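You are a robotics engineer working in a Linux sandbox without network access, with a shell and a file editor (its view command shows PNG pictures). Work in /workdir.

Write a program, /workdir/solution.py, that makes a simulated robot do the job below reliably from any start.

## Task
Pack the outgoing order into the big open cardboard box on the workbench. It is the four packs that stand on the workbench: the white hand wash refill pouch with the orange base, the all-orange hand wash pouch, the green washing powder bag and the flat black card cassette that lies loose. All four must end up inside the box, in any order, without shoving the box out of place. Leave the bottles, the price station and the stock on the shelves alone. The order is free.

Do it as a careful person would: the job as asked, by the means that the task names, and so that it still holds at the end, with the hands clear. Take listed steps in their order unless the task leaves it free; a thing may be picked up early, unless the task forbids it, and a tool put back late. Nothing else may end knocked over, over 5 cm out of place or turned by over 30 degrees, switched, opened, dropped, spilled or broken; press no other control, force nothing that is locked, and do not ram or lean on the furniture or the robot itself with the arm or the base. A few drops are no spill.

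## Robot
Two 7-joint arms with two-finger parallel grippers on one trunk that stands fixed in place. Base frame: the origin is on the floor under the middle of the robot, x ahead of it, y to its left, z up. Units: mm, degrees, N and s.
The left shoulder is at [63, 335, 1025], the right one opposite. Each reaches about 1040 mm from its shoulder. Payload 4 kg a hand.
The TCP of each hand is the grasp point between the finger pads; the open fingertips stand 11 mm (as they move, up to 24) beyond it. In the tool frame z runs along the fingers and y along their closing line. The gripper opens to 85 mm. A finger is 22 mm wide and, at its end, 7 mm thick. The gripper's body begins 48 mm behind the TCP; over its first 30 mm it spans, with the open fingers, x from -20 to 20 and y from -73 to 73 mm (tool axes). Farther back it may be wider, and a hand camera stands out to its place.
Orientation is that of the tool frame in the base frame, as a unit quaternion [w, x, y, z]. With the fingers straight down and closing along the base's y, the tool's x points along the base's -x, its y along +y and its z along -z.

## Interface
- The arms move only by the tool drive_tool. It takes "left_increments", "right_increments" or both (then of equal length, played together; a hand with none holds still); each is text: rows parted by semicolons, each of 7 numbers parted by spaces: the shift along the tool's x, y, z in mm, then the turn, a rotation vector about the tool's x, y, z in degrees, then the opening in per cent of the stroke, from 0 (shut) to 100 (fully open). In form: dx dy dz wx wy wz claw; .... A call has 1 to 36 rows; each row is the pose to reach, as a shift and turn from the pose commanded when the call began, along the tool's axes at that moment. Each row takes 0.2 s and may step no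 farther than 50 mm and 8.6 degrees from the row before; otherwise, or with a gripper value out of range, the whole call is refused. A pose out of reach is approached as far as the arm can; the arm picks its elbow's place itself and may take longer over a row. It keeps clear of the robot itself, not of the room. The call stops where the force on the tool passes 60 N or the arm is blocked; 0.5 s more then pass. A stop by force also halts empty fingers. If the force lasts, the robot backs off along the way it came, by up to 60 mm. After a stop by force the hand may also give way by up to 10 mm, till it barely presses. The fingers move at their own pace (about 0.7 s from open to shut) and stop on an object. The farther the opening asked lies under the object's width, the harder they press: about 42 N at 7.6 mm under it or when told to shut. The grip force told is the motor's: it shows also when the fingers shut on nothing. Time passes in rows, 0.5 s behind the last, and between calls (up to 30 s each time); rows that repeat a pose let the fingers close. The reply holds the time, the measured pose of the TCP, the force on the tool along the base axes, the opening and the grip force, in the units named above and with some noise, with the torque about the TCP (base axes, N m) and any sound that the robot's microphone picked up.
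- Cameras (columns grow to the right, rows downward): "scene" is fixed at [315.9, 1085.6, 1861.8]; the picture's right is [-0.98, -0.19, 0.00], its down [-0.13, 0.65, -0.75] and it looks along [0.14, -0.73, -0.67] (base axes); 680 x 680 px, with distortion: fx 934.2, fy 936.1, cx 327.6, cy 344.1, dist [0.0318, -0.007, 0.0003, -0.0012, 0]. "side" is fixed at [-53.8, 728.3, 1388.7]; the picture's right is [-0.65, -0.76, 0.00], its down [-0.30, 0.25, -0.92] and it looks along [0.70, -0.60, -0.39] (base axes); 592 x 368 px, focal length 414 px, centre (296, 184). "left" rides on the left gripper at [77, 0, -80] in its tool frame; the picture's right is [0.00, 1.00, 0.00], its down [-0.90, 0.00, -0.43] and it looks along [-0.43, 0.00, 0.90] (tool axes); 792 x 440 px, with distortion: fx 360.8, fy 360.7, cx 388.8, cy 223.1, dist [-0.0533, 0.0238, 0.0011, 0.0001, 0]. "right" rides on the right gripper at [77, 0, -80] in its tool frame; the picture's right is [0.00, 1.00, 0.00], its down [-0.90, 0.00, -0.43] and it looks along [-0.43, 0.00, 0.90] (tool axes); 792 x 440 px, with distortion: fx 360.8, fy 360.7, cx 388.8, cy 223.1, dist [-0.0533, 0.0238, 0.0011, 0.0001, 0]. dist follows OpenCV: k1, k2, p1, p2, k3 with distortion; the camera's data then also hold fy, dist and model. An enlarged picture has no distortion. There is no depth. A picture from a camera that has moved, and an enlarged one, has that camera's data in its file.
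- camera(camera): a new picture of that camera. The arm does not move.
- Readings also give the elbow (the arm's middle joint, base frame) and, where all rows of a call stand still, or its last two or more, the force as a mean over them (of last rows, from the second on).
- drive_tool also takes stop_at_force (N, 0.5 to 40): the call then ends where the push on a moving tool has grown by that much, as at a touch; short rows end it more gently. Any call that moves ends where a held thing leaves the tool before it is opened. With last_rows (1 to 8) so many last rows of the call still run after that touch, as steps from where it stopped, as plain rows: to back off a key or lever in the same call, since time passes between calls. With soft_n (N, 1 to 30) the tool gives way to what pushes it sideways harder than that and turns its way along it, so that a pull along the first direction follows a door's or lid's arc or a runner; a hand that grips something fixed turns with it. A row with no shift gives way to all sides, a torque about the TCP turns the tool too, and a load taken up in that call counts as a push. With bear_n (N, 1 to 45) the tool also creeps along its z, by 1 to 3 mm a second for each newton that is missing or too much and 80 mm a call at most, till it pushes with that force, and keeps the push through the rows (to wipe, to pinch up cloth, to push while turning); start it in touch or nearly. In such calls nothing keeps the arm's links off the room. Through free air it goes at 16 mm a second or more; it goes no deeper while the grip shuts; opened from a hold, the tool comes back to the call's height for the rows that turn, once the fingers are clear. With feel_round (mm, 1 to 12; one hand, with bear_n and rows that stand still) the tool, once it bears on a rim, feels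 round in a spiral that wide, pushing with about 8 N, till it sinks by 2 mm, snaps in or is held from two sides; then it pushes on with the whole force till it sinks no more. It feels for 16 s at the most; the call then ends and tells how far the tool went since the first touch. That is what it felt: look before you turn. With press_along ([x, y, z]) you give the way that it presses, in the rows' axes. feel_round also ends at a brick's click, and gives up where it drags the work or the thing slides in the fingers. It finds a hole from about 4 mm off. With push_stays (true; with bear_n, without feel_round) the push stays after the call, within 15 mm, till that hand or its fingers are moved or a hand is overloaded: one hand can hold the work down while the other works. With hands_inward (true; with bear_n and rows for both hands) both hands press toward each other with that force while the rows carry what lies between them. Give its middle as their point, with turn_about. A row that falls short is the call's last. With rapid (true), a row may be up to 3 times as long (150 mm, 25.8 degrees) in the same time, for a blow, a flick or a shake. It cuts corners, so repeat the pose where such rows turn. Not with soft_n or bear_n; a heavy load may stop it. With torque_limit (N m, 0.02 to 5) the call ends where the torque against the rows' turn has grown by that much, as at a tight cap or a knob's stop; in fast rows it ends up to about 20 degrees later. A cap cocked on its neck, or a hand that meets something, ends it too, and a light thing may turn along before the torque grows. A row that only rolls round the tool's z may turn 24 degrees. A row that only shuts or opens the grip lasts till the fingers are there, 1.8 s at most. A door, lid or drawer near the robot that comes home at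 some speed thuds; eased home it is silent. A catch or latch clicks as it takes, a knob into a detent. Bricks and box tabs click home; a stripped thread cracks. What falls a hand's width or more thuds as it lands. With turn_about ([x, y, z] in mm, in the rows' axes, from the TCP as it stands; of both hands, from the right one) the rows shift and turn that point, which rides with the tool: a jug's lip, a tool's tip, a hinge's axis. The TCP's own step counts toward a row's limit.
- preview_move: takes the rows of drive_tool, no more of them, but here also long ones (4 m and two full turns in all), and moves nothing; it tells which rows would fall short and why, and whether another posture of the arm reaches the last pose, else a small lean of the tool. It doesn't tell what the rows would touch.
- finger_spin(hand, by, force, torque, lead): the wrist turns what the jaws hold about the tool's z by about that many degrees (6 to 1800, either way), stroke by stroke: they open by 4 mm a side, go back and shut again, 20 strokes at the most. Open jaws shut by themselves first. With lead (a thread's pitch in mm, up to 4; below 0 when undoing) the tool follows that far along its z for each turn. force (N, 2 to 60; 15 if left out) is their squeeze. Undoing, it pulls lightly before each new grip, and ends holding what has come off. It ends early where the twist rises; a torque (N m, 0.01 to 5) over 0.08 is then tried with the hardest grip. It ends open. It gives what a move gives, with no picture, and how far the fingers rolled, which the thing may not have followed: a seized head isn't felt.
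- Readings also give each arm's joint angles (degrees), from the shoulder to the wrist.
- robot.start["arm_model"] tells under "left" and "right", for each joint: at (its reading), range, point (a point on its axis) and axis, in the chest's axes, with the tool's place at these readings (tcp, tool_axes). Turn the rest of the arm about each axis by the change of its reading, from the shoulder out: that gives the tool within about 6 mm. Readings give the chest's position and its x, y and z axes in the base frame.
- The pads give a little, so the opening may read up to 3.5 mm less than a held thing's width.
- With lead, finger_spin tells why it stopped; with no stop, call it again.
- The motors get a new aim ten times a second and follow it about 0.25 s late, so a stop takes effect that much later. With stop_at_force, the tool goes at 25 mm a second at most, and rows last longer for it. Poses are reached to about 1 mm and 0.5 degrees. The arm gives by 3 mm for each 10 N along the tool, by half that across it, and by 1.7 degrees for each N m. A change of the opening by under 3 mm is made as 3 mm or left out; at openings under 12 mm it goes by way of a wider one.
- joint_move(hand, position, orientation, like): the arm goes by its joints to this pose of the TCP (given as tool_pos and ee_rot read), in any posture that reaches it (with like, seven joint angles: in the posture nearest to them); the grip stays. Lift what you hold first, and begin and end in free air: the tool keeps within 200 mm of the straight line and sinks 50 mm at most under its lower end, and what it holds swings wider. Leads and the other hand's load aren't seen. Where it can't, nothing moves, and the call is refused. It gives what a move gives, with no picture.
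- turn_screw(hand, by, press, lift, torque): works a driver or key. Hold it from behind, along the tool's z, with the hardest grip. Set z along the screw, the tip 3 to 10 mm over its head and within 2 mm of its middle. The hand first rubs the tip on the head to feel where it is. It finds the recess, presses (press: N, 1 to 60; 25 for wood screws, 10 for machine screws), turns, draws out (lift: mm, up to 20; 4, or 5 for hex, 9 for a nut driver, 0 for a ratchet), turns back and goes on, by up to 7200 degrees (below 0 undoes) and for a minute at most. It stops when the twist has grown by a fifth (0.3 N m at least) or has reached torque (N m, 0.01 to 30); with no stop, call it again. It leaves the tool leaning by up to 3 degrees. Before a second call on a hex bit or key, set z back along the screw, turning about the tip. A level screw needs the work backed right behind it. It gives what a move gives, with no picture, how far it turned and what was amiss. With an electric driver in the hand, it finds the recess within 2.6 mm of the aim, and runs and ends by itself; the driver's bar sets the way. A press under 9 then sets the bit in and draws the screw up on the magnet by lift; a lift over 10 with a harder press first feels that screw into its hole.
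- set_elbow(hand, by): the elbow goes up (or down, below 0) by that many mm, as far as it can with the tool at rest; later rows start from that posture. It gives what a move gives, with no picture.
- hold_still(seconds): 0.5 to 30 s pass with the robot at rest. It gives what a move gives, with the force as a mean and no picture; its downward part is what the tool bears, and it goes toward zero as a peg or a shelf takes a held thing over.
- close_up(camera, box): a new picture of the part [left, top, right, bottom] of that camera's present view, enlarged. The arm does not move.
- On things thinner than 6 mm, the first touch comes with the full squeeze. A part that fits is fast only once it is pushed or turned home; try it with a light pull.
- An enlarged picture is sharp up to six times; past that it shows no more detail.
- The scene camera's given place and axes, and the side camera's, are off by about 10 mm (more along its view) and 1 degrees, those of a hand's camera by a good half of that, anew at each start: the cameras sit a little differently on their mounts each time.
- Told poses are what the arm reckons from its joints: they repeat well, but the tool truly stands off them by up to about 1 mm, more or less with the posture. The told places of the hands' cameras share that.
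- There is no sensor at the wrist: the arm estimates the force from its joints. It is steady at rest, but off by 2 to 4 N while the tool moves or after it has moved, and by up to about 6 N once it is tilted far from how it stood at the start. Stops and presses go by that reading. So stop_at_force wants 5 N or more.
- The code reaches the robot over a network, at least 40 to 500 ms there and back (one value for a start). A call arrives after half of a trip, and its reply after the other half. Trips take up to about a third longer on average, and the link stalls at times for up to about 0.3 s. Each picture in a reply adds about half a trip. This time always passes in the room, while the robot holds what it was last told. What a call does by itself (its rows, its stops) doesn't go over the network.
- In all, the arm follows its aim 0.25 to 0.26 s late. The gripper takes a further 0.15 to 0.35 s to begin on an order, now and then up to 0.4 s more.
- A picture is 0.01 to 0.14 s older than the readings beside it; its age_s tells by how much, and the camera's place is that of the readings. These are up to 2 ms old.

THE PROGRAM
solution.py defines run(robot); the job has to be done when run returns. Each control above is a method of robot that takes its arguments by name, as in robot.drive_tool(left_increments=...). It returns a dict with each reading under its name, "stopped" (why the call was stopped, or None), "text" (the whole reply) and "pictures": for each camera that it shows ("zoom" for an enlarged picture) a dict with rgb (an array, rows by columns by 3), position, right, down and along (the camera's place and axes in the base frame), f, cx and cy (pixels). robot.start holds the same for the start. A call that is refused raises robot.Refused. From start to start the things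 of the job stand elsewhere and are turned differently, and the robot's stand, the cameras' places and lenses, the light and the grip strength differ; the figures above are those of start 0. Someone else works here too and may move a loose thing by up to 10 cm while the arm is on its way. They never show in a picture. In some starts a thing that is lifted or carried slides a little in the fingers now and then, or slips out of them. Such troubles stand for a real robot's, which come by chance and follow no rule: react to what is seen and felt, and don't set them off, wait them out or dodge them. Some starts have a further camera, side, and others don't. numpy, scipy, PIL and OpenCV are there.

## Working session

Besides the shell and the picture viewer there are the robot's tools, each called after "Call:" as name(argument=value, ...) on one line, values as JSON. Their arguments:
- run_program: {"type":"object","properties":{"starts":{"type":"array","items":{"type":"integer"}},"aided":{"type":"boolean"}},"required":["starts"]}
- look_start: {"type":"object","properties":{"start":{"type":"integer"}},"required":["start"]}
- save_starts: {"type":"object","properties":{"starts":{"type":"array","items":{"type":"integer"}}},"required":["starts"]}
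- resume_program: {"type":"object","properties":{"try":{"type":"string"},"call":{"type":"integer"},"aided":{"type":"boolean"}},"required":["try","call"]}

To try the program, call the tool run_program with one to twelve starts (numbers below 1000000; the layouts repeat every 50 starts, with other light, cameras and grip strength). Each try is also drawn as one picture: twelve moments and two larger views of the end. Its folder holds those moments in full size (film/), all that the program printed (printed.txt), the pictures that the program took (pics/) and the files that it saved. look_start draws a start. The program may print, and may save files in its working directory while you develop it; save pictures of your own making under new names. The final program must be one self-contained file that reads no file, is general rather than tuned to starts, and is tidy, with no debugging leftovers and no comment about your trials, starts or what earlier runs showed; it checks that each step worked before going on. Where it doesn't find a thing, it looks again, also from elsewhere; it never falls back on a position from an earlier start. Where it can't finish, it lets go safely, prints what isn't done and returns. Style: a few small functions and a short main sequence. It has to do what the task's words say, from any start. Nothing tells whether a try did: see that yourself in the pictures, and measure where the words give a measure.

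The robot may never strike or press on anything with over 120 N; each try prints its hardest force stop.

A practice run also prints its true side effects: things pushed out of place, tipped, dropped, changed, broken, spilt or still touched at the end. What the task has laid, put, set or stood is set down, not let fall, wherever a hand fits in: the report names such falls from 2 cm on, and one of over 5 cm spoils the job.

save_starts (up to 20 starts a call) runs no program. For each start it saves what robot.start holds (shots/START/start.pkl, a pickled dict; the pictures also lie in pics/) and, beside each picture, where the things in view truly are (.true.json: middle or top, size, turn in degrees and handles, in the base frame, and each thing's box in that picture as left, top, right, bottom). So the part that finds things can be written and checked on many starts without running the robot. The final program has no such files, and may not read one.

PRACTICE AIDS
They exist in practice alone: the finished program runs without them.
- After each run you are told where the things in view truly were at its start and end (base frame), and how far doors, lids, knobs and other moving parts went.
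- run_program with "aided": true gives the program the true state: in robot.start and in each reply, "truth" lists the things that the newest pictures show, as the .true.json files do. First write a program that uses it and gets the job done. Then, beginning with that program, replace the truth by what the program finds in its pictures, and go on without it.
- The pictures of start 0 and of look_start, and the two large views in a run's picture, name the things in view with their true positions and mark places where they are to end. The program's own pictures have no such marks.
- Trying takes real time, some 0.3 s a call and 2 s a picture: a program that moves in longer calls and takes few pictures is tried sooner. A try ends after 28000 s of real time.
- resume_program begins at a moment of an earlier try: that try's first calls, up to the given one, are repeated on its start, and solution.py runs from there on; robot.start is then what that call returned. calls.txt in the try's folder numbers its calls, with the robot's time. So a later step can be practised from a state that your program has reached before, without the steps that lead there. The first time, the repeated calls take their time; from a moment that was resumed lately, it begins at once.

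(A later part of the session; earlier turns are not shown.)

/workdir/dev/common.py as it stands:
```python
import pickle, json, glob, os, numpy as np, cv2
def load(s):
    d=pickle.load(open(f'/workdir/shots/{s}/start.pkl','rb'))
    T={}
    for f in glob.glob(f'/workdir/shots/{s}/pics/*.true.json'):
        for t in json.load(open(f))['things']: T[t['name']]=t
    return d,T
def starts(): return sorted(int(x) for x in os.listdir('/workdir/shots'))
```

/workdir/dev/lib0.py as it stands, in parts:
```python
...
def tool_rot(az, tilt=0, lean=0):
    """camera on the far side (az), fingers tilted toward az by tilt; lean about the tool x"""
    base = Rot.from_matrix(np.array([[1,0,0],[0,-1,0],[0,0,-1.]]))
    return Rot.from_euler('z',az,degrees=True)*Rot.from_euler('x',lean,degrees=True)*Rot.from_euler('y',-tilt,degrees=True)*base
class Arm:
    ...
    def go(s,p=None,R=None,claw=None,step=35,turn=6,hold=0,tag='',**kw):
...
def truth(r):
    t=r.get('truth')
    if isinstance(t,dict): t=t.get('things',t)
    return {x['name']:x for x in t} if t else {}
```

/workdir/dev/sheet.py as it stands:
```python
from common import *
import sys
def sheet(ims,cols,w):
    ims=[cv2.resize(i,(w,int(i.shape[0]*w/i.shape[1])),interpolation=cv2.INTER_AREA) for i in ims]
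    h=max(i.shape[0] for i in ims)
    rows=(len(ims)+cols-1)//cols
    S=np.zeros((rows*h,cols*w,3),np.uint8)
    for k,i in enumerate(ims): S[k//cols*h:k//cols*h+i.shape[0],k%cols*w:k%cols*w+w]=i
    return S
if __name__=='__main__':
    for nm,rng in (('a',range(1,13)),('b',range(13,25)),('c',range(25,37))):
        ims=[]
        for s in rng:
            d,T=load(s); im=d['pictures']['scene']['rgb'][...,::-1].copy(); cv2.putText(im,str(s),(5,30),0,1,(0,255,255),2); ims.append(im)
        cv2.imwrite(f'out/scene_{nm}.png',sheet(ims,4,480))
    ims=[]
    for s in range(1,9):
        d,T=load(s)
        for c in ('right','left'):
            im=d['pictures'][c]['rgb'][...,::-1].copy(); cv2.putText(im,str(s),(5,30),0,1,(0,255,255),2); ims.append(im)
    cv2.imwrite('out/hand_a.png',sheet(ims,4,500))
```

```bash
cd /workdir/runs/003_start0; ls . pics film; cut -c1-420 printed.txt | head -150; cat calls.txt | cut -c1-200 | head -10
```

```text
.:
calls.txt
film
film.png
pics
printed.txt
solution.py

film:
00_0s.png
01_6s.png
02_11s.png
03_11s.png
04_17s.png
05_23s.png
06_28s.png
07_34s.png
08_41s.png
09_41s.png
10_48s.png
11_50s.png

pics:
000_left.json
000_left.png
000_right.json
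000_right.png
000_scene.json
000_scene.png
000_side.json
000_side.png
007_right.json
007_right.png
008_scene.json
008_scene.png
010_right.json
010_right.png
011_zoom.json
011_zoom.png
020_right.json
020_right.png
021_zoom.json
021_zoom.png
024_right.json
024_right.png
025_zoom.json
025_zoom.png
028_right.json
028_right.png
029_zoom.json
029_zoom.png
031_right.json
031_right.png
032_zoom.json
032_zoom.png
035_right.json
035_right.png
041_right.json
041_right.png
{'truth': [{'name': 'card cassette', 'centre': [554.0, 319.0, 775.0], 'size': [114.0, 74.0, 30.0], 'yaw': -165.0, 'tilt': 0, 'foot_top_z': [760.0, 790.0]}, {'name': 'open cardboard box', 'centre': [716.0, 21.0, 880.0], 'size': [408.0, 317.0, 240.0], 'yaw': 78.0, 'tilt': 0, 'foot_top_z': [760.0, 1000.0]}, {'name': 'sandal hand wash pouch', 'centre': [514.0, -434.0, 872.0], 'size': [135.0, 74.0, 225.0], 'yaw': -136.0, 
           t=1.9 right p=[ 354.9 -273.8 1191.7] err=[-0.5  0.   0.8] rerr=[ 0.1 -0.1 -0. ] F=[-1.2  0.  -0.1] T=[-0.15, -0.15, -0.07] w=85.2 gf=0.1 q=[ 19.4  -1.6   8.6  81.4   0.1 100.1 169.2] stop=None pics=[]
time_s: 1.9
left_tool_pos: [340.2, 160.5, 1190.9]
left_ee_rot: [0.0, 0.0, 1.0, 0.0]
left_force: [-0.4, -0.5, -0.3]
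left_wrist_torque: [0.02, -0.1, 0.03]
left_width: 85.2
left_gripper_force: 0.1
left_joint angles: [30.2, 2.5, -0.8, 77.4, 0.0, 100.1, 149.0]
left_elbow: [78.0, 325.8, 1445.0]
right_tool_pos: [354.9, -273.8, 1191.7]
right_ee_rot: [0.001, 0.0, 1.0, 0.002]
right_force: [-1.2, 0.0, -0.1]
right_wrist_torque: [-0.15, -0.15, -0.07]
right_width: 85.2
right_gripper_force: 0.1
right_joint angles: [19.4, -1.6, 8.6, 81.4, 0.1, 100.1, 169.2]
right_elbow: [52.1, -339.2, 1445.1]
right joints allow a turn about the tool's z of: [340.0, 0.0]
chest position: [-0.1, 0.1, 1024.9]
chest axes: [[1.0, -0.0001, 0.0], [0.0001, 1.0, 0.0], [0.0, 0.0, 1.0]]
dict_keys(['stopped', 'text', 'time_s', 'left_tool_pos', 'left_ee_rot', 'left_force', 'left_wrist_torque', 'left_width', 'left_gripper_force', 'left_joint angles', 'left_elbow', 'right_tool_pos', 'right_ee_rot', 'right_force', 'right_wrist_torque', 'right_width', 'right_gripper_force', 'right_joint angles', 'right_elbow', "right joints allow a turn about the tool's z of", 'chest position', 'chest axes', 'truth', 'pic
az 44.0
every row is in reach
right hand would fall short: row 1, 2 (row 1: joint 6, 7 at its end (1 is at the shoulder); short by 1.0 mm and 110.0 degrees; no clear posture reaches the last pose from here)
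turn       t=6.4 right p=[ 355.3 -273.8 1191.6] err=[-0.1  0.   0.7] rerr=[ 0.1 -0.1 -0.2] F=[-2.2 -0.4 -2.2] T=[-0.09, -0.3, 0.04] w=85.2 gf=0.1 q=[ 17.   -1.4   6.3  81.2   0.  100.2  79.3] stop=None pics=[]
pre        t=9.9 right p=[ 471.1 -475.  1089.2] err=[0.3 0.7 0.3] rerr=[-0.2  0.1  0.1] F=[-0.2  0.4 -1.4] T=[-0.08, -0.23, 0.06] w=85.2 gf=0.1 q=[-14.8  12.7  32.   93.4 -37.3  78.8  98.8] stop=None pics=[]
taken
[{'name': 'card cassette', 'centre': [554.0, 319.0, 775.0], 'size': [114.0, 74.0, 30.0], 'yaw': -165.0, 'tilt': 0, 'foot_top_z': [760.0, 790.0]}, {'name': 'open cardboard box', 'centre': [716.0, 21.0, 880.0], 'size': [408.0, 317.0, 240.0], 'yaw': 78.0, 'tilt': 0, 'foot_top_z': [760.0, 1000.0]}, {'name': 'sandal hand wash pouch', 'centre': [514.0, -434.0, 872.0], 'size': [135.0, 74.0, 225.0], 'yaw': -136.0, 'tilt': 0,
at         t=13.7 right p=[ 514.2 -434.1  965.7] err=[ 0.2 -0.1  0.7] rerr=[-0.2  0.1  0.1] F=[ 0.6  0.4 -0.7] T=[-0.17, -0.02, 0.16] w=85.2 gf=0.1 q=[-10.3  21.8  28.8 106.1 -47.7  59.7 108.1] stop=None pics=[]
claw60     t=16.9 right p=[ 514.1 -434.1  965.4] err=[ 0.1 -0.1  0.4] rerr=[-0.2  0.1  0.1] F=[ 0.5  0.4 -0.5] T=[-0.16, -0.03, 0.16] w=51.2 gf=0.1 q=[-10.4  21.8  28.8 106.1 -47.7  59.7 108.1] stop=None pics=[]
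claw40     t=19.1 right p=[ 514.1 -434.1  965.4] err=[ 0.1 -0.1  0.4] rerr=[-0.2  0.1  0.1] F=[ 0.6  0.4 -0.6] T=[-0.15, -0.03, 0.17] w=34.0 gf=0.0 q=[-10.4  21.8  28.8 106.1 -47.7  59.7 108.1] stop=None pics=[]
claw30     t=21.3 right p=[ 514.1 -434.1  965.4] err=[ 0.1 -0.1  0.4] rerr=[-0.2  0.1  0.1] F=[ 0.8  0.7 -0.6] T=[-0.19, -0.01, 0.15] w=25.2 gf=0.0 q=[-10.4  21.8  28.8 106.1 -47.7  59.7 108.1] stop=None pics=[]
claw20     t=23.4 right p=[ 514.1 -434.1  965.4] err=[ 0.1 -0.1  0.4] rerr=[-0.2  0.1  0.1] F=[ 0.8  0.6 -0.7] T=[-0.18, -0.01, 0.16] w=17.2 gf=0.6 q=[-10.4  21.8  28.8 106.1 -47.7  59.7 108.1] stop=None pics=[]
claw10     t=25.6 right p=[ 514.2 -434.   965.2] err=[0.2 0.  0.2] rerr=[-0.1  0.2  0.1] F=[ 0.7  0.6 -0.7] T=[-0.17, -0.01, 0.14] w=9.2 gf=2.1 q=[-10.4  21.9  28.8 106.1 -47.8  59.7 108.1] stop=None pics=[]
claw0      t=27.8 right p=[ 514.5 -433.9  964.9] err=[ 0.5  0.1 -0.1] rerr=[-0.1  0.2  0.1] F=[-0.5 -0.5 -1.3] T=[-0.03, -0.18, 0.18] w=2.0 gf=26.1 q=[-10.4  21.9  28.8 106.1 -47.8  59.7 108.2] stop=None pics=[]
lift       t=30.8 right p=[ 514.2 -434.6 1004.9] err=[ 0.2 -0.6 -0.1] rerr=[-0.1  0.1  0.1] F=[-1.   0.6 -9.5] T=[-0.15, -0.51, -0.14] w=2.0 gf=26.8 q=[ -9.5  18.7  29.5 102.  -43.8  64.4 102.2] stop=None pics=[]
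[{'name': 'card cassette', 'centre': [554.0, 319.0, 775.0], 'size': [114.0, 74.0, 30.0], 'yaw': -165.0, 'tilt': 0, 'foot_top_z': [760.0, 790.0]}, {'name': 'open cardboard box', 'centre': [716.0, 21.0, 880.0], 'size': [408.0, 317.0, 240.0], 'yaw': 78.0, 'tilt': 0, 'foot_top_z': [760.0, 1000.0]}, {'name': 'sandal hand wash pouch', 'centre': [514.0, -434.0, 907.0], 'corners': [[568.0, -396.0, 1019.0], [505.0, -393.0, 84
tilt       t=34.0 right p=[ 514.2 -434.4 1005.4] err=[ 0.2 -0.4  0.4] rerr=[-0.1  0.2 -0. ] F=[ 1.1  0.6 -9. ] T=[-0.13, -0.17, 0.17] w=1.6 gf=26.6 q=[-26.5  25.1  26.3 112.5 -69.6  75.7 134.5] stop=None pics=[]
[{'name': 'card cassette', 'centre': [554.0, 319.0, 775.0], 'size': [114.0, 74.0, 30.0], 'yaw': -165.0, 'tilt': 0, 'foot_top_z': [760.0, 790.0]}, {'name': 'open cardboard box', 'centre': [716.0, 21.0, 880.0], 'size': [408.0, 317.0, 240.0], 'yaw': 78.0, 'tilt': 0, 'foot_top_z': [760.0, 1000.0]}, {'name': 'sandal hand wash pouch', 'centre': [524.0, -423.0, 906.0], 'corners': [[574.0, -373.0, 802.0], [551.0, -366.0, 801
[{'name': 'card cassette', 'centre': [554.0, 319.0, 775.0], 'size': [114.0, 74.0, 30.0], 'yaw': -165.0, 'tilt': 0, 'foot_top_z': [760.0, 790.0]}, {'name': 'open cardboard box', 'centre': [716.0, 21.0, 880.0], 'size': [408.0, 317.0, 240.0], 'yaw': 78.0, 'tilt': 0, 'foot_top_z': [760.0, 1000.0]}, {'name': 'sandal hand wash pouch', 'centre': [523.0, -425.0, 906.0], 'corners': [[569.0, -376.0, 800.0], [546.0, -370.0, 799
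lean       t=37.4 right p=[ 513.7 -435.2 1005.2] err=[-0.3 -1.2  0.2] rerr=[-0.3 -0.  -0.2] F=[ 0.2 -2.  -8.9] T=[0.27, -0.2, 0.17] w=1.6 gf=26.7 q=[-17.7  34.1  28.8  82.9 -45.7  93.1  91.1] stop=None pics=[]
[{'name': 'card cassette', 'centre': [554.0, 319.0, 775.0], 'size': [114.0, 74.0, 30.0], 'yaw': -165.0, 'tilt': 0, 'foot_top_z': [760.0, 790.0]}, {'name': 'open cardboard box', 'centre': [716.0, 21.0, 880.0], 'size': [408.0, 317.0, 240.0], 'yaw': 78.0, 'tilt': 0, 'foot_top_z': [760.0, 1000.0]}, {'name': 'sandal hand wash pouch', 'centre': [501.0, -431.0, 902.0], 'corners': [[560.0, -383.0, 1007.0], [481.0, -394.0, 83
[{'name': 'card cassette', 'centre': [554.0, 319.0, 775.0], 'size': [114.0, 74.0, 30.0], 'yaw': -165.0, 'tilt': 0, 'foot_top_z': [760.0, 790.0]}, {'name': 'open cardboard box', 'centre': [716.0, 21.0, 880.0], 'size': [408.0, 317.0, 240.0], 'yaw': 78.0, 'tilt': 0, 'foot_top_z': [760.0, 1000.0]}, {'name': 'sandal hand wash pouch', 'centre': [503.0, -431.0, 902.0], 'corners': [[561.0, -384.0, 1008.0], [507.0, -386.0, 78
back       t=40.8 right p=[ 513.6 -434.1 1005. ] err=[-0.4 -0.1  0. ] rerr=[-0.1  0.1 -0.2] F=[ 1.3 -0.8 -9.7] T=[0.12, -0.03, 0.29] w=1.6 gf=26.5 q=[ -9.2  18.6  29.8 102.4 -44.   64.1 102.1] stop=None pics=[]
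[{'name': 'card cassette', 'centre': [554.0, 319.0, 775.0], 'size': [114.0, 74.0, 30.0], 'yaw': -165.0, 'tilt': 0, 'foot_top_z': [760.0, 790.0]}, {'name': 'open cardboard box', 'centre': [716.0, 21.0, 880.0], 'size': [408.0, 317.0, 240.0], 'yaw': 78.0, 'tilt': 0, 'foot_top_z': [760.0, 1000.0]}, {'name': 'sandal hand wash pouch', 'centre': [517.0, -430.0, 895.0], 'corners': [[563.0, -387.0, 994.0], [508.0, -388.0, 831
down       t=43.7 right p=[ 514.5 -434.7  977.6] err=[ 0.5 -0.7 22.6] rerr=[-0.  -0.   0.1] F=[-0.8  0.2 -4.2] T=[0.02, -0.3, 0.14] w=1.6 gf=26.3 q=[ -9.2  21.1  30.5 104.9 -47.2  61.6 107. ] stop=stopped in row 8 (right hand): the force on the tool changed by as much as was asked; the commanded pose now lies on the row's line, as far along as the tool got pics=[]
time_s: 43.7
left_tool_pos: [340.3, 160.5, 1190.8]
left_ee_rot: [0.0, 0.0, 1.0, 0.0]
left_force: [-0.6, -1.3, 1.2]
left_wrist_torque: [0.2, -0.06, -0.08]
left_width: 85.2
left_gripper_force: 0.0
left_joint angles: [30.2, 2.5, -0.8, 77.4, 0.0, 100.1, 149.0]
left_elbow: [78.0, 325.8, 1445.0]
right_tool_pos: [514.5, -434.7, 977.6]
right_ee_rot: [-0.097, 0.895, 0.363, 0.24]
right_force: [-0.8, 0.2, -4.2]
right_wrist_torque: [0.02, -0.3, 0.14]
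right_width: 1.6
right_gripper_force: 26.3
right_joint angles: [-9.2, 21.1, 30.5, 104.9, -47.2, 61.6, 107.0]
right_elbow: [211.0, -361.2, 1415.9]
right joints allow a turn about the tool's z of: [300.0, -70.0]
chest position: [0.0, 0.1, 1024.9]
chest axes: [[1.0, 0.0, -0.0001], [0.0, 1.0, 0.0], [0.0001, 0.0, 1.0]]
stopped in row 8 (right hand): the force on the tool changed by as much as was asked; the commanded pose now lies on the row's line, as far along as the tool got
still      t=45.2 right p=[ 514.  -434.8  977.2] err=[-0.5 -0.1 -0.4] rerr=[0. 0. 0.] F=[ 0.   0.4 -6.1] T=[0.04, -0.26, 0.17] w=1.6 gf=26.1 q=[ -9.2  21.1  30.5 105.1 -47.2  61.5 107.1] stop=None pics=[]
open       t=47.8 right p=[ 513.8 -434.3  976.4] err=[-0.7  0.4 -1.2] rerr=[-0.  -0.2 -0. ] F=[ 0.7 -1.9 -0.5] T=[0.13, 0.01, 0.19] w=50.8 gf=0.2 q=[ -9.2  21.   30.4 105.3 -47.3  61.2 107.3] stop=None pics=[]
away       t=49.9 right p=[ 478.  -468.2 1061.9] err=[-0.6  1.3 -2.3] rerr=[-0.  -0.2 -0. ] F=[-0.1 -1.6 -1.9] T=[0.2, -0.24, 0.23] w=50.8 gf=0.1 q=[-12.9  14.1  33.1  97.2 -39.4  74.5 101.5] stop=None pics=[]
[{'name': 'card cassette', 'centre': [554.0, 319.0, 775.0], 'size': [114.0, 74.0, 30.0], 'yaw': -165.0, 'tilt': 0, 'foot_top_z': [760.0, 790.0]}, {'name': 'open cardboard box', 'centre': [716.0, 21.0, 880.0], 'size': [408.0, 317.0, 240.0], 'yaw': 78.0, 'tilt': 0, 'foot_top_z': [760.0, 1000.0]}, {'name': 'sandal hand wash pouch', 'centre': [523.0, -427.0, 871.0], 'corners': [[573.0, -382.0, 983.0], [511.0, -386.0, 808
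1 1.9 s drive_tool
2 2.1 s preview_move
3 2.4 s preview_move
4 6.4 s drive_tool
5 9.9 s drive_tool
6 10.2 s camera
7 10.6 s camera
8 13.7 s drive_tool
9 14.0 s camera
10 14.4 s close_up
```

View /workdir/runs/003_start0/film.png

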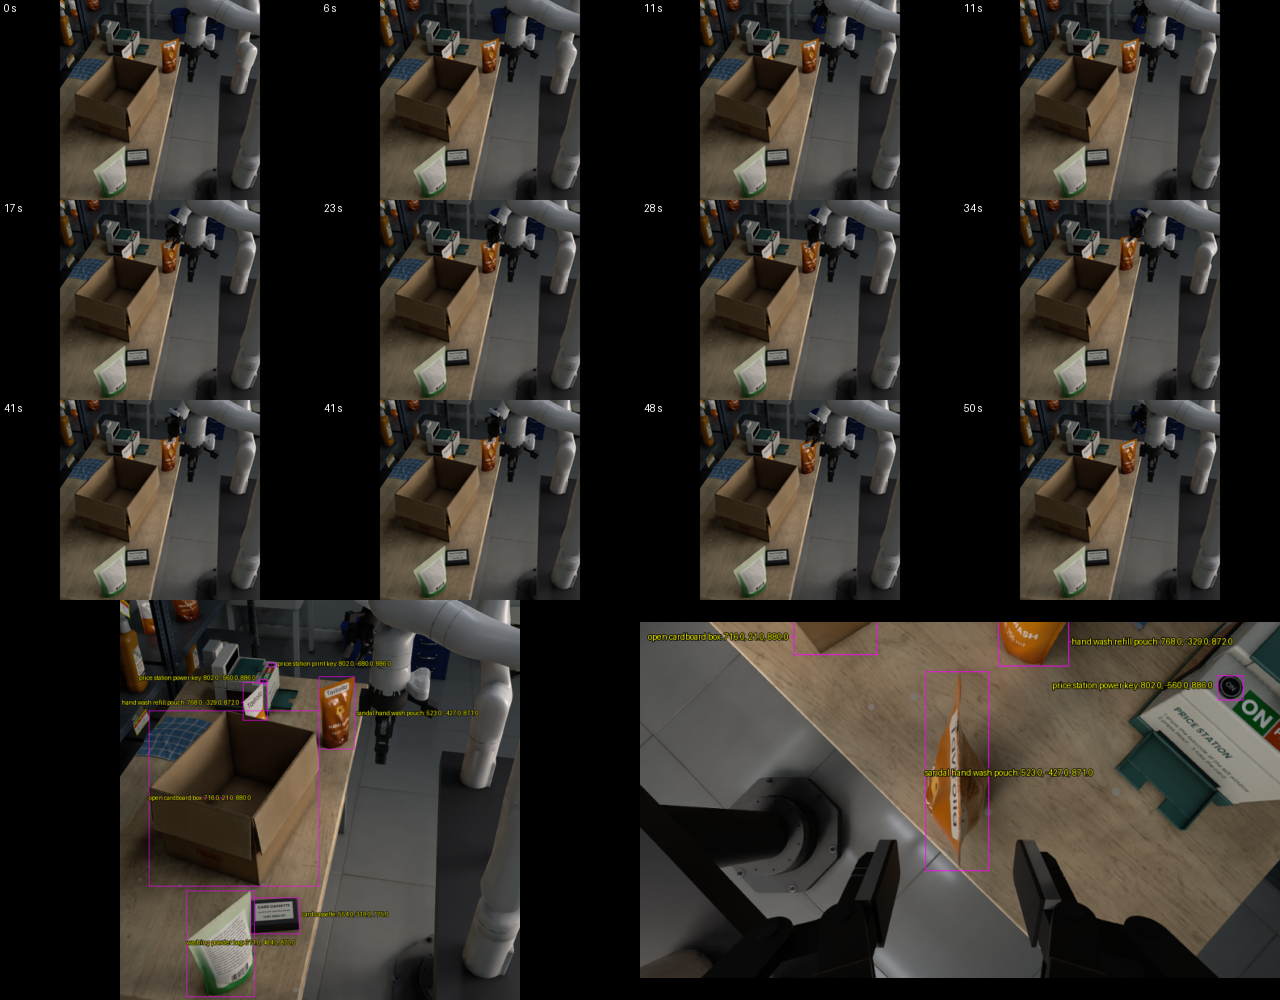

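```bash
cd /workdir/dev; cat > mont.py <<'E'
import sys,cv2
from sheet import sheet
out,cols,w=sys.argv[1],int(sys.argv[2]),int(sys.argv[3])
ims=[]
for f in sys.argv[4:]:
    im=cv2.imread(f); cv2.putText(im,'/'.join(f.split('/')[-3:]).replace('/pics','').replace('/film',''),(5,22),0,0.7,(0,255,255),2); ims.append(im)
cv2.imwrite(out,sheet(ims,cols,w))
E
R=../runs/003_start0/pics; python3 mont.py out/m1.png 5 380 $R/*zoom.png; python3 mont.py out/m2.png 3 600 $R/0[0-9][1-9]_right.png $R/0[1-9]0_right.png; grep -o "'name': 'sandal[^}]*" ../runs/003_start0/printed.txt
```

```text
'name': 'sandal hand wash pouch', 'centre': [514.0, -434.0, 872.0], 'size': [135.0, 74.0, 225.0], 'yaw': -136.0, 'tilt': 0, 'foot_top_z': [760.0, 985.0]
'name': 'sandal hand wash pouch', 'centre': [514.0, -434.0, 872.0], 'size': [135.0, 74.0, 225.0], 'yaw': -136.0, 'tilt': 0, 'foot_top_z': [760.0, 985.0]
'name': 'sandal hand wash pouch', 'centre': [514.0, -434.0, 907.0], 'corners': [[568.0, -396.0, 1019.0], [505.0, -393.0, 843.0], [464.0, -480.0, 1019.0], [529.0, -466.0, 842.0]], 'top_z': 1024.0
'name': 'sandal hand wash pouch', 'centre': [524.0, -423.0, 906.0], 'corners': [[574.0, -373.0, 802.0], [551.0, -366.0, 801.0], [466.0, -479.0, 1009.0], [469.0, -481.0, 1009.0]], 'top_z': 1027.0
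'name': 'sandal hand wash pouch', 'centre': [523.0, -425.0, 906.0], 'corners': [[569.0, -376.0, 800.0], [546.0, -370.0, 799.0], [467.0, -479.0, 1011.0], [469.0, -481.0, 1011.0]], 'top_z': 1025.0
'name': 'sandal hand wash pouch', 'centre': [501.0, -431.0, 902.0], 'corners': [[560.0, -383.0, 1007.0], [481.0, -394.0, 838.0], [455.0, -478.0, 795.0], [472.0, -483.0, 1019.0]], 'top_z': 1019.0
'name': 'sandal hand wash pouch', 'centre': [503.0, -431.0, 902.0], 'corners': [[561.0, -384.0, 1008.0], [507.0, -386.0, 788.0], [458.0, -478.0, 795.0], [472.0, -483.0, 1018.0]], 'top_z': 1019.0
'name': 'sandal hand wash pouch', 'centre': [517.0, -430.0, 895.0], 'corners': [[563.0, -387.0, 994.0], [508.0, -388.0, 831.0], [465.0, -478.0, 1005.0], [535.0, -459.0, 830.0]], 'top_z': 1013.0
'name': 'sandal hand wash pouch', 'centre': [523.0, -427.0, 871.0], 'corners': [[573.0, -382.0, 983.0], [511.0, -386.0, 808.0], [475.0, -473.0, 983.0], [549.0, -452.0, 807.0]], 'top_z': 984.0
```

View /workdir/dev/out/m1.png

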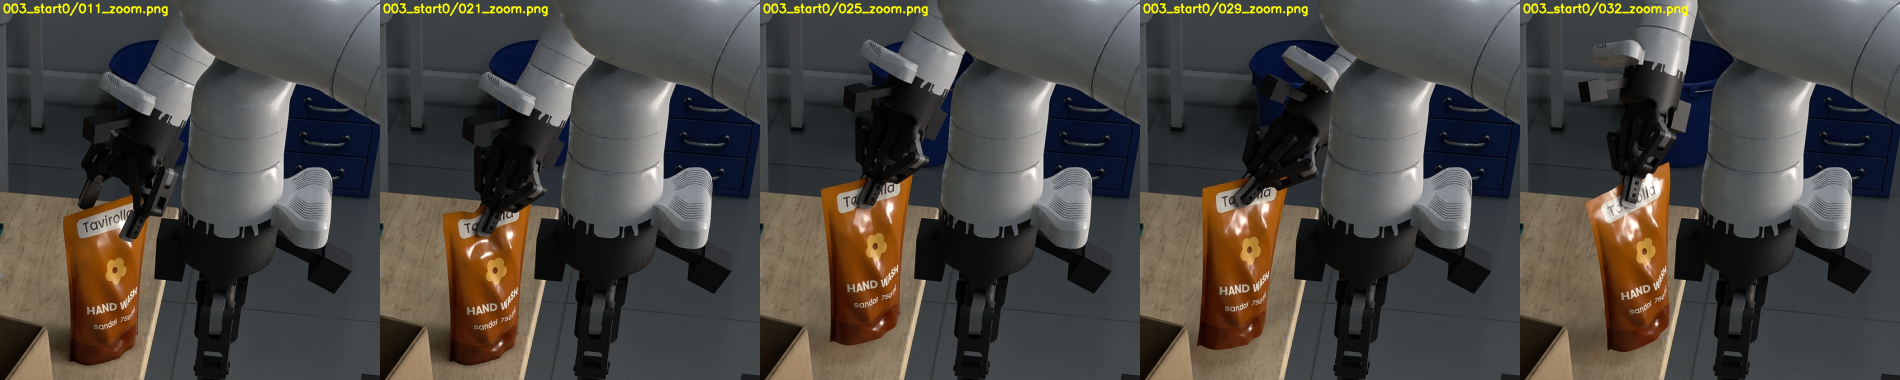

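View /workdir/dev/out/m2.png

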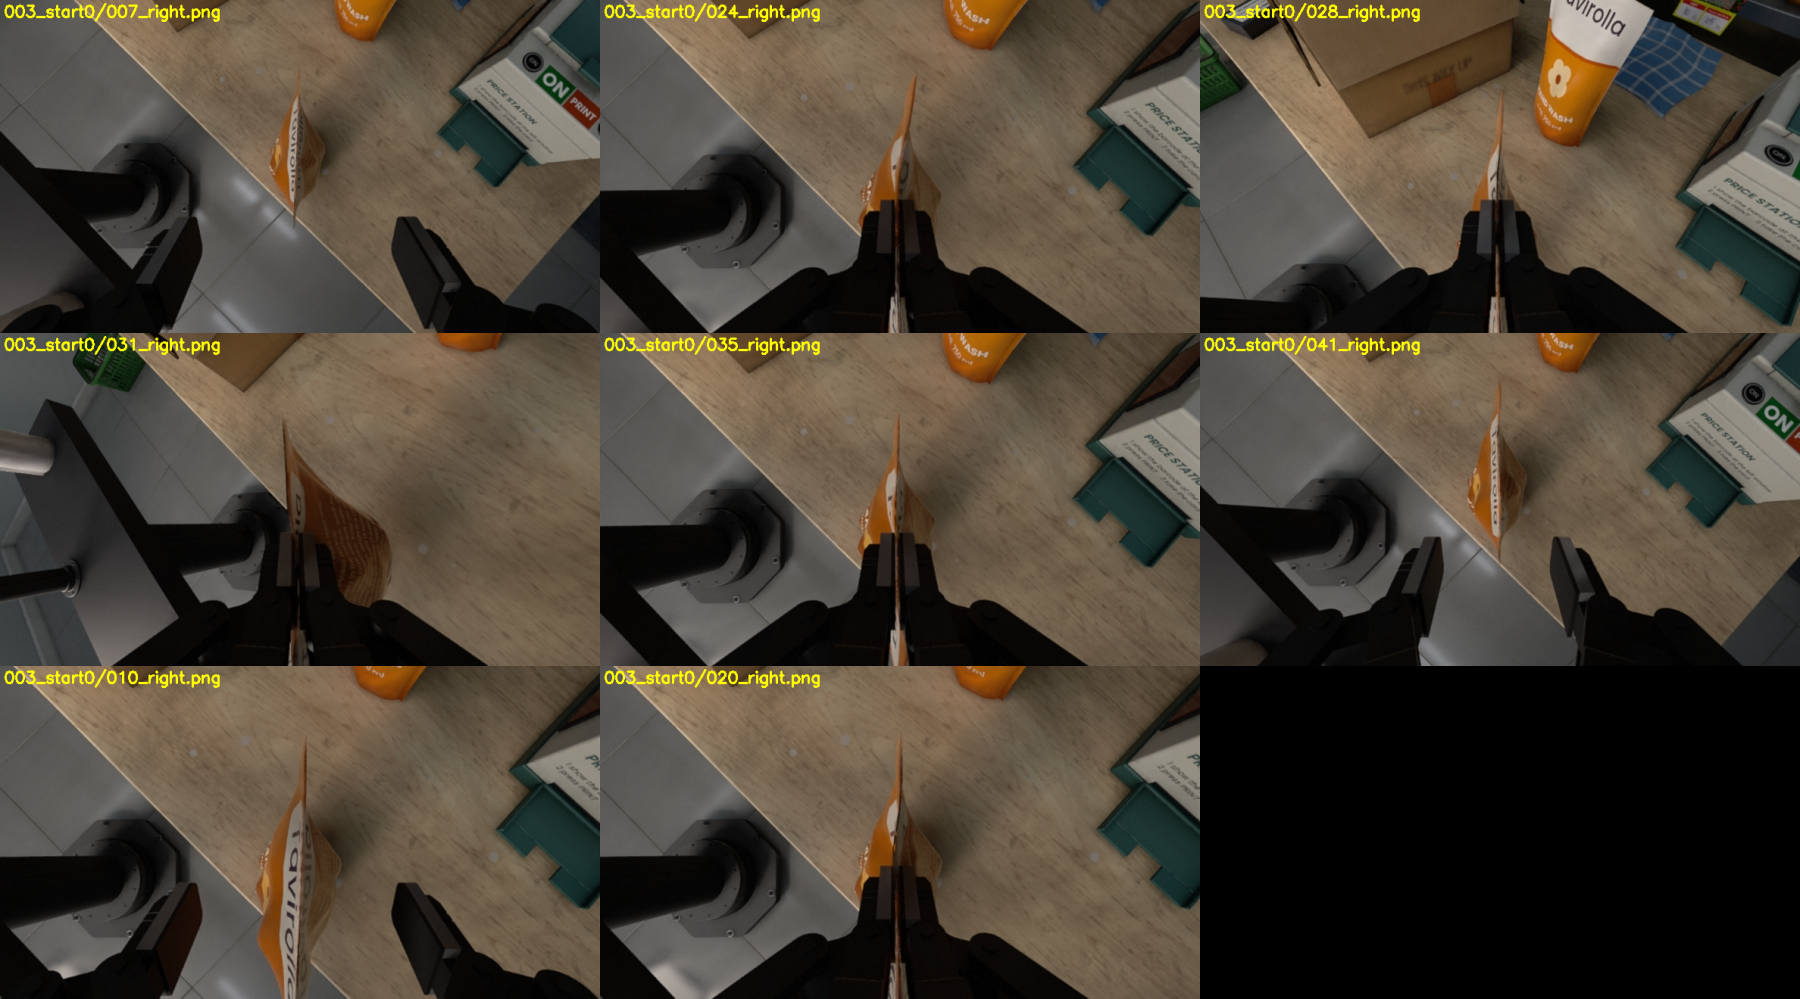

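```bash
cd /workdir/dev; cat > e2.py <<'E'
def save(name,r,cam):
    pickle.dump({'pic':r['pictures'][cam],'r':{k:v for k,v in r.items() if k!='pictures'}},open(name+'.pkl','wb'))
def run(robot):
    T=truth(robot.start)
    A=Arm(robot,'right'); B=Arm(robot,'left')
    # the left camera looks at the right hand
    A.go([450,-200,1150],tool_rot(170,0))
    A.go([450,-200,1150],tool_rot(90,0))
    A.go([450,-200,1150],tool_rot(0,0))
    B.go([400,300,1200],tool_rot(-170,0))
    B.go([400,300,1200],tool_rot(-90,0))
    B.go([450,150,1200],tool_rot(-90,70))
    for az in (0,90):
        A.go(R=tool_rot(az,0))
        for c in (100,40,0):
            A.go(claw=c,hold=4)
            r=robot.camera(camera='left'); save(f'hand_{az}_{c}',r,'left')
    A.go([400,-335,1200],tool_rot(0,0),claw=100)
    B.go([400,335,1200],tool_rot(-20,0))
    k=0
    for arm,s in ((A,-1),(B,1)):
        for p,az,t in (([520,s*400,1300],0,35),([600,s*400,1330],0,55),([560,s*200,1330],-s*20,45),([600,s*100,1330],-s*20,60),([400,s*400,1200],0,10)):
            arm.go(p,tool_rot(az,t))
            r=robot.camera(camera=arm.hand); save(f'sv_{k}',r,arm.hand); k+=1
E
cat lib0.py e2.py > ../solution.py
```

```text
(no output)
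```

Call:
run_program(starts=[0], aided=true)

```text
start 0: the program ran to its end; ended at 74 s after 42 calls; force stops 0; side effects: none; picture: runs/004_start0/film.png
truly, at the start (base frame, mm): card cassette middle [554.0, 319.0, 775.0], turned -165.0 degrees; open cardboard box middle [716.0, 21.0, 880.0], turned 78.0 degrees; sandal hand wash pouch middle [514.0, -434.0, 872.0], turned -136.0 degrees; washing powder bag middle [611.0, 484.0, 870.0], turned 58.0 degrees; hand wash refill pouch middle [768.0, -329.0, 872.0], turned -101.0 degrees
truly, at the end (base frame, mm): card cassette middle [554.0, 319.0, 775.0], turned -165.0 degrees; open cardboard box middle [716.0, 21.0, 880.0], turned 78.0 degrees; sandal hand wash pouch middle [514.0, -434.0, 872.0], turned -136.0 degrees; washing powder bag middle [611.0, 484.0, 870.0], turned 58.0 degrees; hand wash refill pouch middle [768.0, -329.0, 872.0], turned -101.0 degrees
2 72.5 -3.4 94.5 75.2] stop=None pics=[]
           t=43.1 right p=[ 399.8 -335.3 1200.5] err=[-0.2 -0.3  0.5] rerr=[ 0.2 -0.3  0.2] F=[ 0.3 -0.1 -1. ] T=[-0.07, 0.1, -0.09] w=85.2 gf=0.1 q=[ 23.9   3.8  28.   74.5  -2.  101.8   3.8] stop=None pics=[]
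           t=47.0 left p=[ 400.3  335.3 1200.4] err=[0.3 0.3 0.4] rerr=[-0.2 -0.2  0.2] F=[-3.1 -2.8  1.3] T=[0.24, -0.59, 0.11] w=85.2 gf=0.0 q=[ 11.5   4.1  14.3  74.   -1.2 101.9  22.3] stop=None pics=[]
           t=49.0 right p=[ 519.8 -400.1 1300.4] err=[-0.2 -0.1  0.4] rerr=[0.2 0.3 0.1] F=[ 0.   1.8 -1.4] T=[-0.52, -0.13, -0.08] w=85.2 gf=0.1 q=[18.3 -1.4 31.7 70.8 -7.3 76.5 13.1] stop=None pics=[]
           t=51.1 right p=[ 600.6 -400.  1330.3] err=[0.6 0.  0.3] rerr=[0.  0.1 0.2] F=[ 0.2 -1.3 -0.7] T=[-0.19, -0.22, 0.34] w=85.2 gf=0.1 q=[ 18.6  -2.9  30.6  80.9 -12.   48.1  16.2] stop=None pics=[]
           t=54.3 right p=[ 560.1 -200.7 1330.4] err=[ 0.1 -0.7  0.4] rerr=[-0.2 -0.3  0.1] F=[ 2.3 -0.4 -1.4] T=[-0.03, -0.16, 0.26] w=85.2 gf=0.0 q=[27.5 -0.3 17.  71.3 -7.3 64.4 10.2] stop=None pics=[]
           t=56.2 right p=[ 599.6 -100.7 1330.2] err=[-0.4 -0.7  0.2] rerr=[-0.2  0.2 -0. ] F=[ 0.6  0.6 -3.1] T=[-0.05, -0.71, 0.19] w=85.2 gf=0.0 q=[33.8  0.8  8.6 81.8  7.4 37.9 -8.5] stop=None pics=[]
           t=60.4 right p=[ 401.  -399.5 1199.8] err=[ 1.   0.5 -0.2] rerr=[-0.1  0.  -0. ] F=[-0.5 -1.6  1.1] T=[0.08, -0.11, 0.08] w=85.2 gf=0.0 q=[16.1 -3.  28.  81.8 -0.6 91.  11.9] stop=None pics=[]
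           t=63.0 left p=[ 519.9  400.6 1300.6] err=[-0.1  0.6  0.6] rerr=[ 0.1  0.2 -0.1] F=[-2.  -2.4 -1.7] T=[0.16, -0.4, 0.05] w=85.2 gf=0.0 q=[ 5.4 -1.  19.1 70.6 -7.7 76.5 13.4] stop=None pics=[]
           t=65.0 left p=[ 599.9  399.7 1329.8] err=[-0.1 -0.3 -0.2] rerr=[-0.2  0.3  0. ] F=[-1.5 -1.9 -0.7] T=[0.03, -0.29, 0.1] w=85.2 gf=0.2 q=[  5.6  -2.2  18.5  80.5 -13.6  48.6  17.1] stop=None pics=[]
           t=67.5 left p=[ 560.   199.1 1330.2] err=[ 0.  -0.9  0.2] rerr=[0.1 0.2 0.1] F=[-1.2 -1.   0. ] T=[0.19, -0.31, 0.22] w=85.2 gf=0.0 q=[16.   0.3  5.4 70.3 -7.2 65.1  9.7] stop=None pics=[]
           t=69.6 left p=[ 599.5  100.  1330.1] err=[-0.5  0.   0.1] rerr=[-0.2 -0.1 -0. ] F=[-1.6 -1.9 -1.3] T=[0.17, -0.58, 0.31] w=85.2 gf=0.0 q=[23.1  1.  -2.4 81.8  7.9 37.5 -9.1] stop=None pics=[]
           t=73.2 left p=[ 399.5  400.3 1200.3] err=[-0.5  0.3  0.3] rerr=[-0.2 -0.2 -0. ] F=[-2.3 -1.9  0. ] T=[0.29, -0.42, -0.06] w=85.2 gf=0.0 q=[ 5.3 -2.7 18.3 81.7 -1.6 91.  12.9] stop=None pics=[]
```

```bash
cd /workdir/dev; cat >> common.py <<'E'
from scipy.spatial.transform import Rotation as Rot
def proj(pic,P):
    P=np.asarray(P,float)-pic['position']
    x,y,z=P@pic['right'],P@pic['down'],P@pic['along']
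    x,y=x/z,y/z
    if 'dist' in pic:
        k1,k2,p1,p2,k3=pic['dist']; r2=x*x+y*y; f=1+k1*r2+k2*r2*r2+k3*r2**3
        x,y=x*f+2*p1*x*y+p2*(r2+2*x*x),y*f+p1*(r2+2*y*y)+2*p2*x*y
    return np.stack([pic['cx']+pic['f']*x,pic['cy']+pic.get('fy',pic['f'])*y],-1)
def rectify(pic,o,u,v,nu,nv):
    a,b=np.meshgrid(np.arange(nu),np.arange(nv))
    uv=proj(pic,np.array(o)+a[...,None]*np.array(u)+b[...,None]*np.array(v)).astype(np.float32)
    return cv2.remap(pic['rgb'],uv[...,0],uv[...,1],cv2.INTER_LINEAR)
E
python3 - <<'E'
from common import *
from sheet import sheet
R='../runs/004_start0/'
ims=[]
for n in ('0_100','0_0','90_100','90_40','90_0'):
    d=pickle.load(open(R+f'hand_{n}.pkl','rb'))
    im=rectify(d['pic'],[450-120,-200,1150+230],[.5,0,0],[0,0,-.5],480,540)[...,::-1]
    im=(255*(im/255.)**0.5).astype(np.uint8).copy()
    for k in range(-120,121,20):
        cv2.line(im,(240+2*k,0),(240+2*k,540),(0,255,255) if k==0 else (0,160,0),1); cv2.putText(im,str(k),(240+2*k,535),0,.35,(0,0,255))
    for k in range(-40,231,20):
        cv2.line(im,(0,460-2*k),(480,460-2*k),(0,255,255) if k==0 else (0,160,0),1); cv2.putText(im,str(k),(0,460-2*k),0,.35,(0,0,255))
    ims.append(im)
cv2.imwrite('out/m1.png',sheet(ims,3,640))
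ims=[pickle.load(open(R+f'sv_{k}.pkl','rb'))['pic']['rgb'][...,::-1] for k in range(10)]
cv2.imwrite('out/m2.png',sheet(ims,3,660))
E
```

```text
(no output)
```

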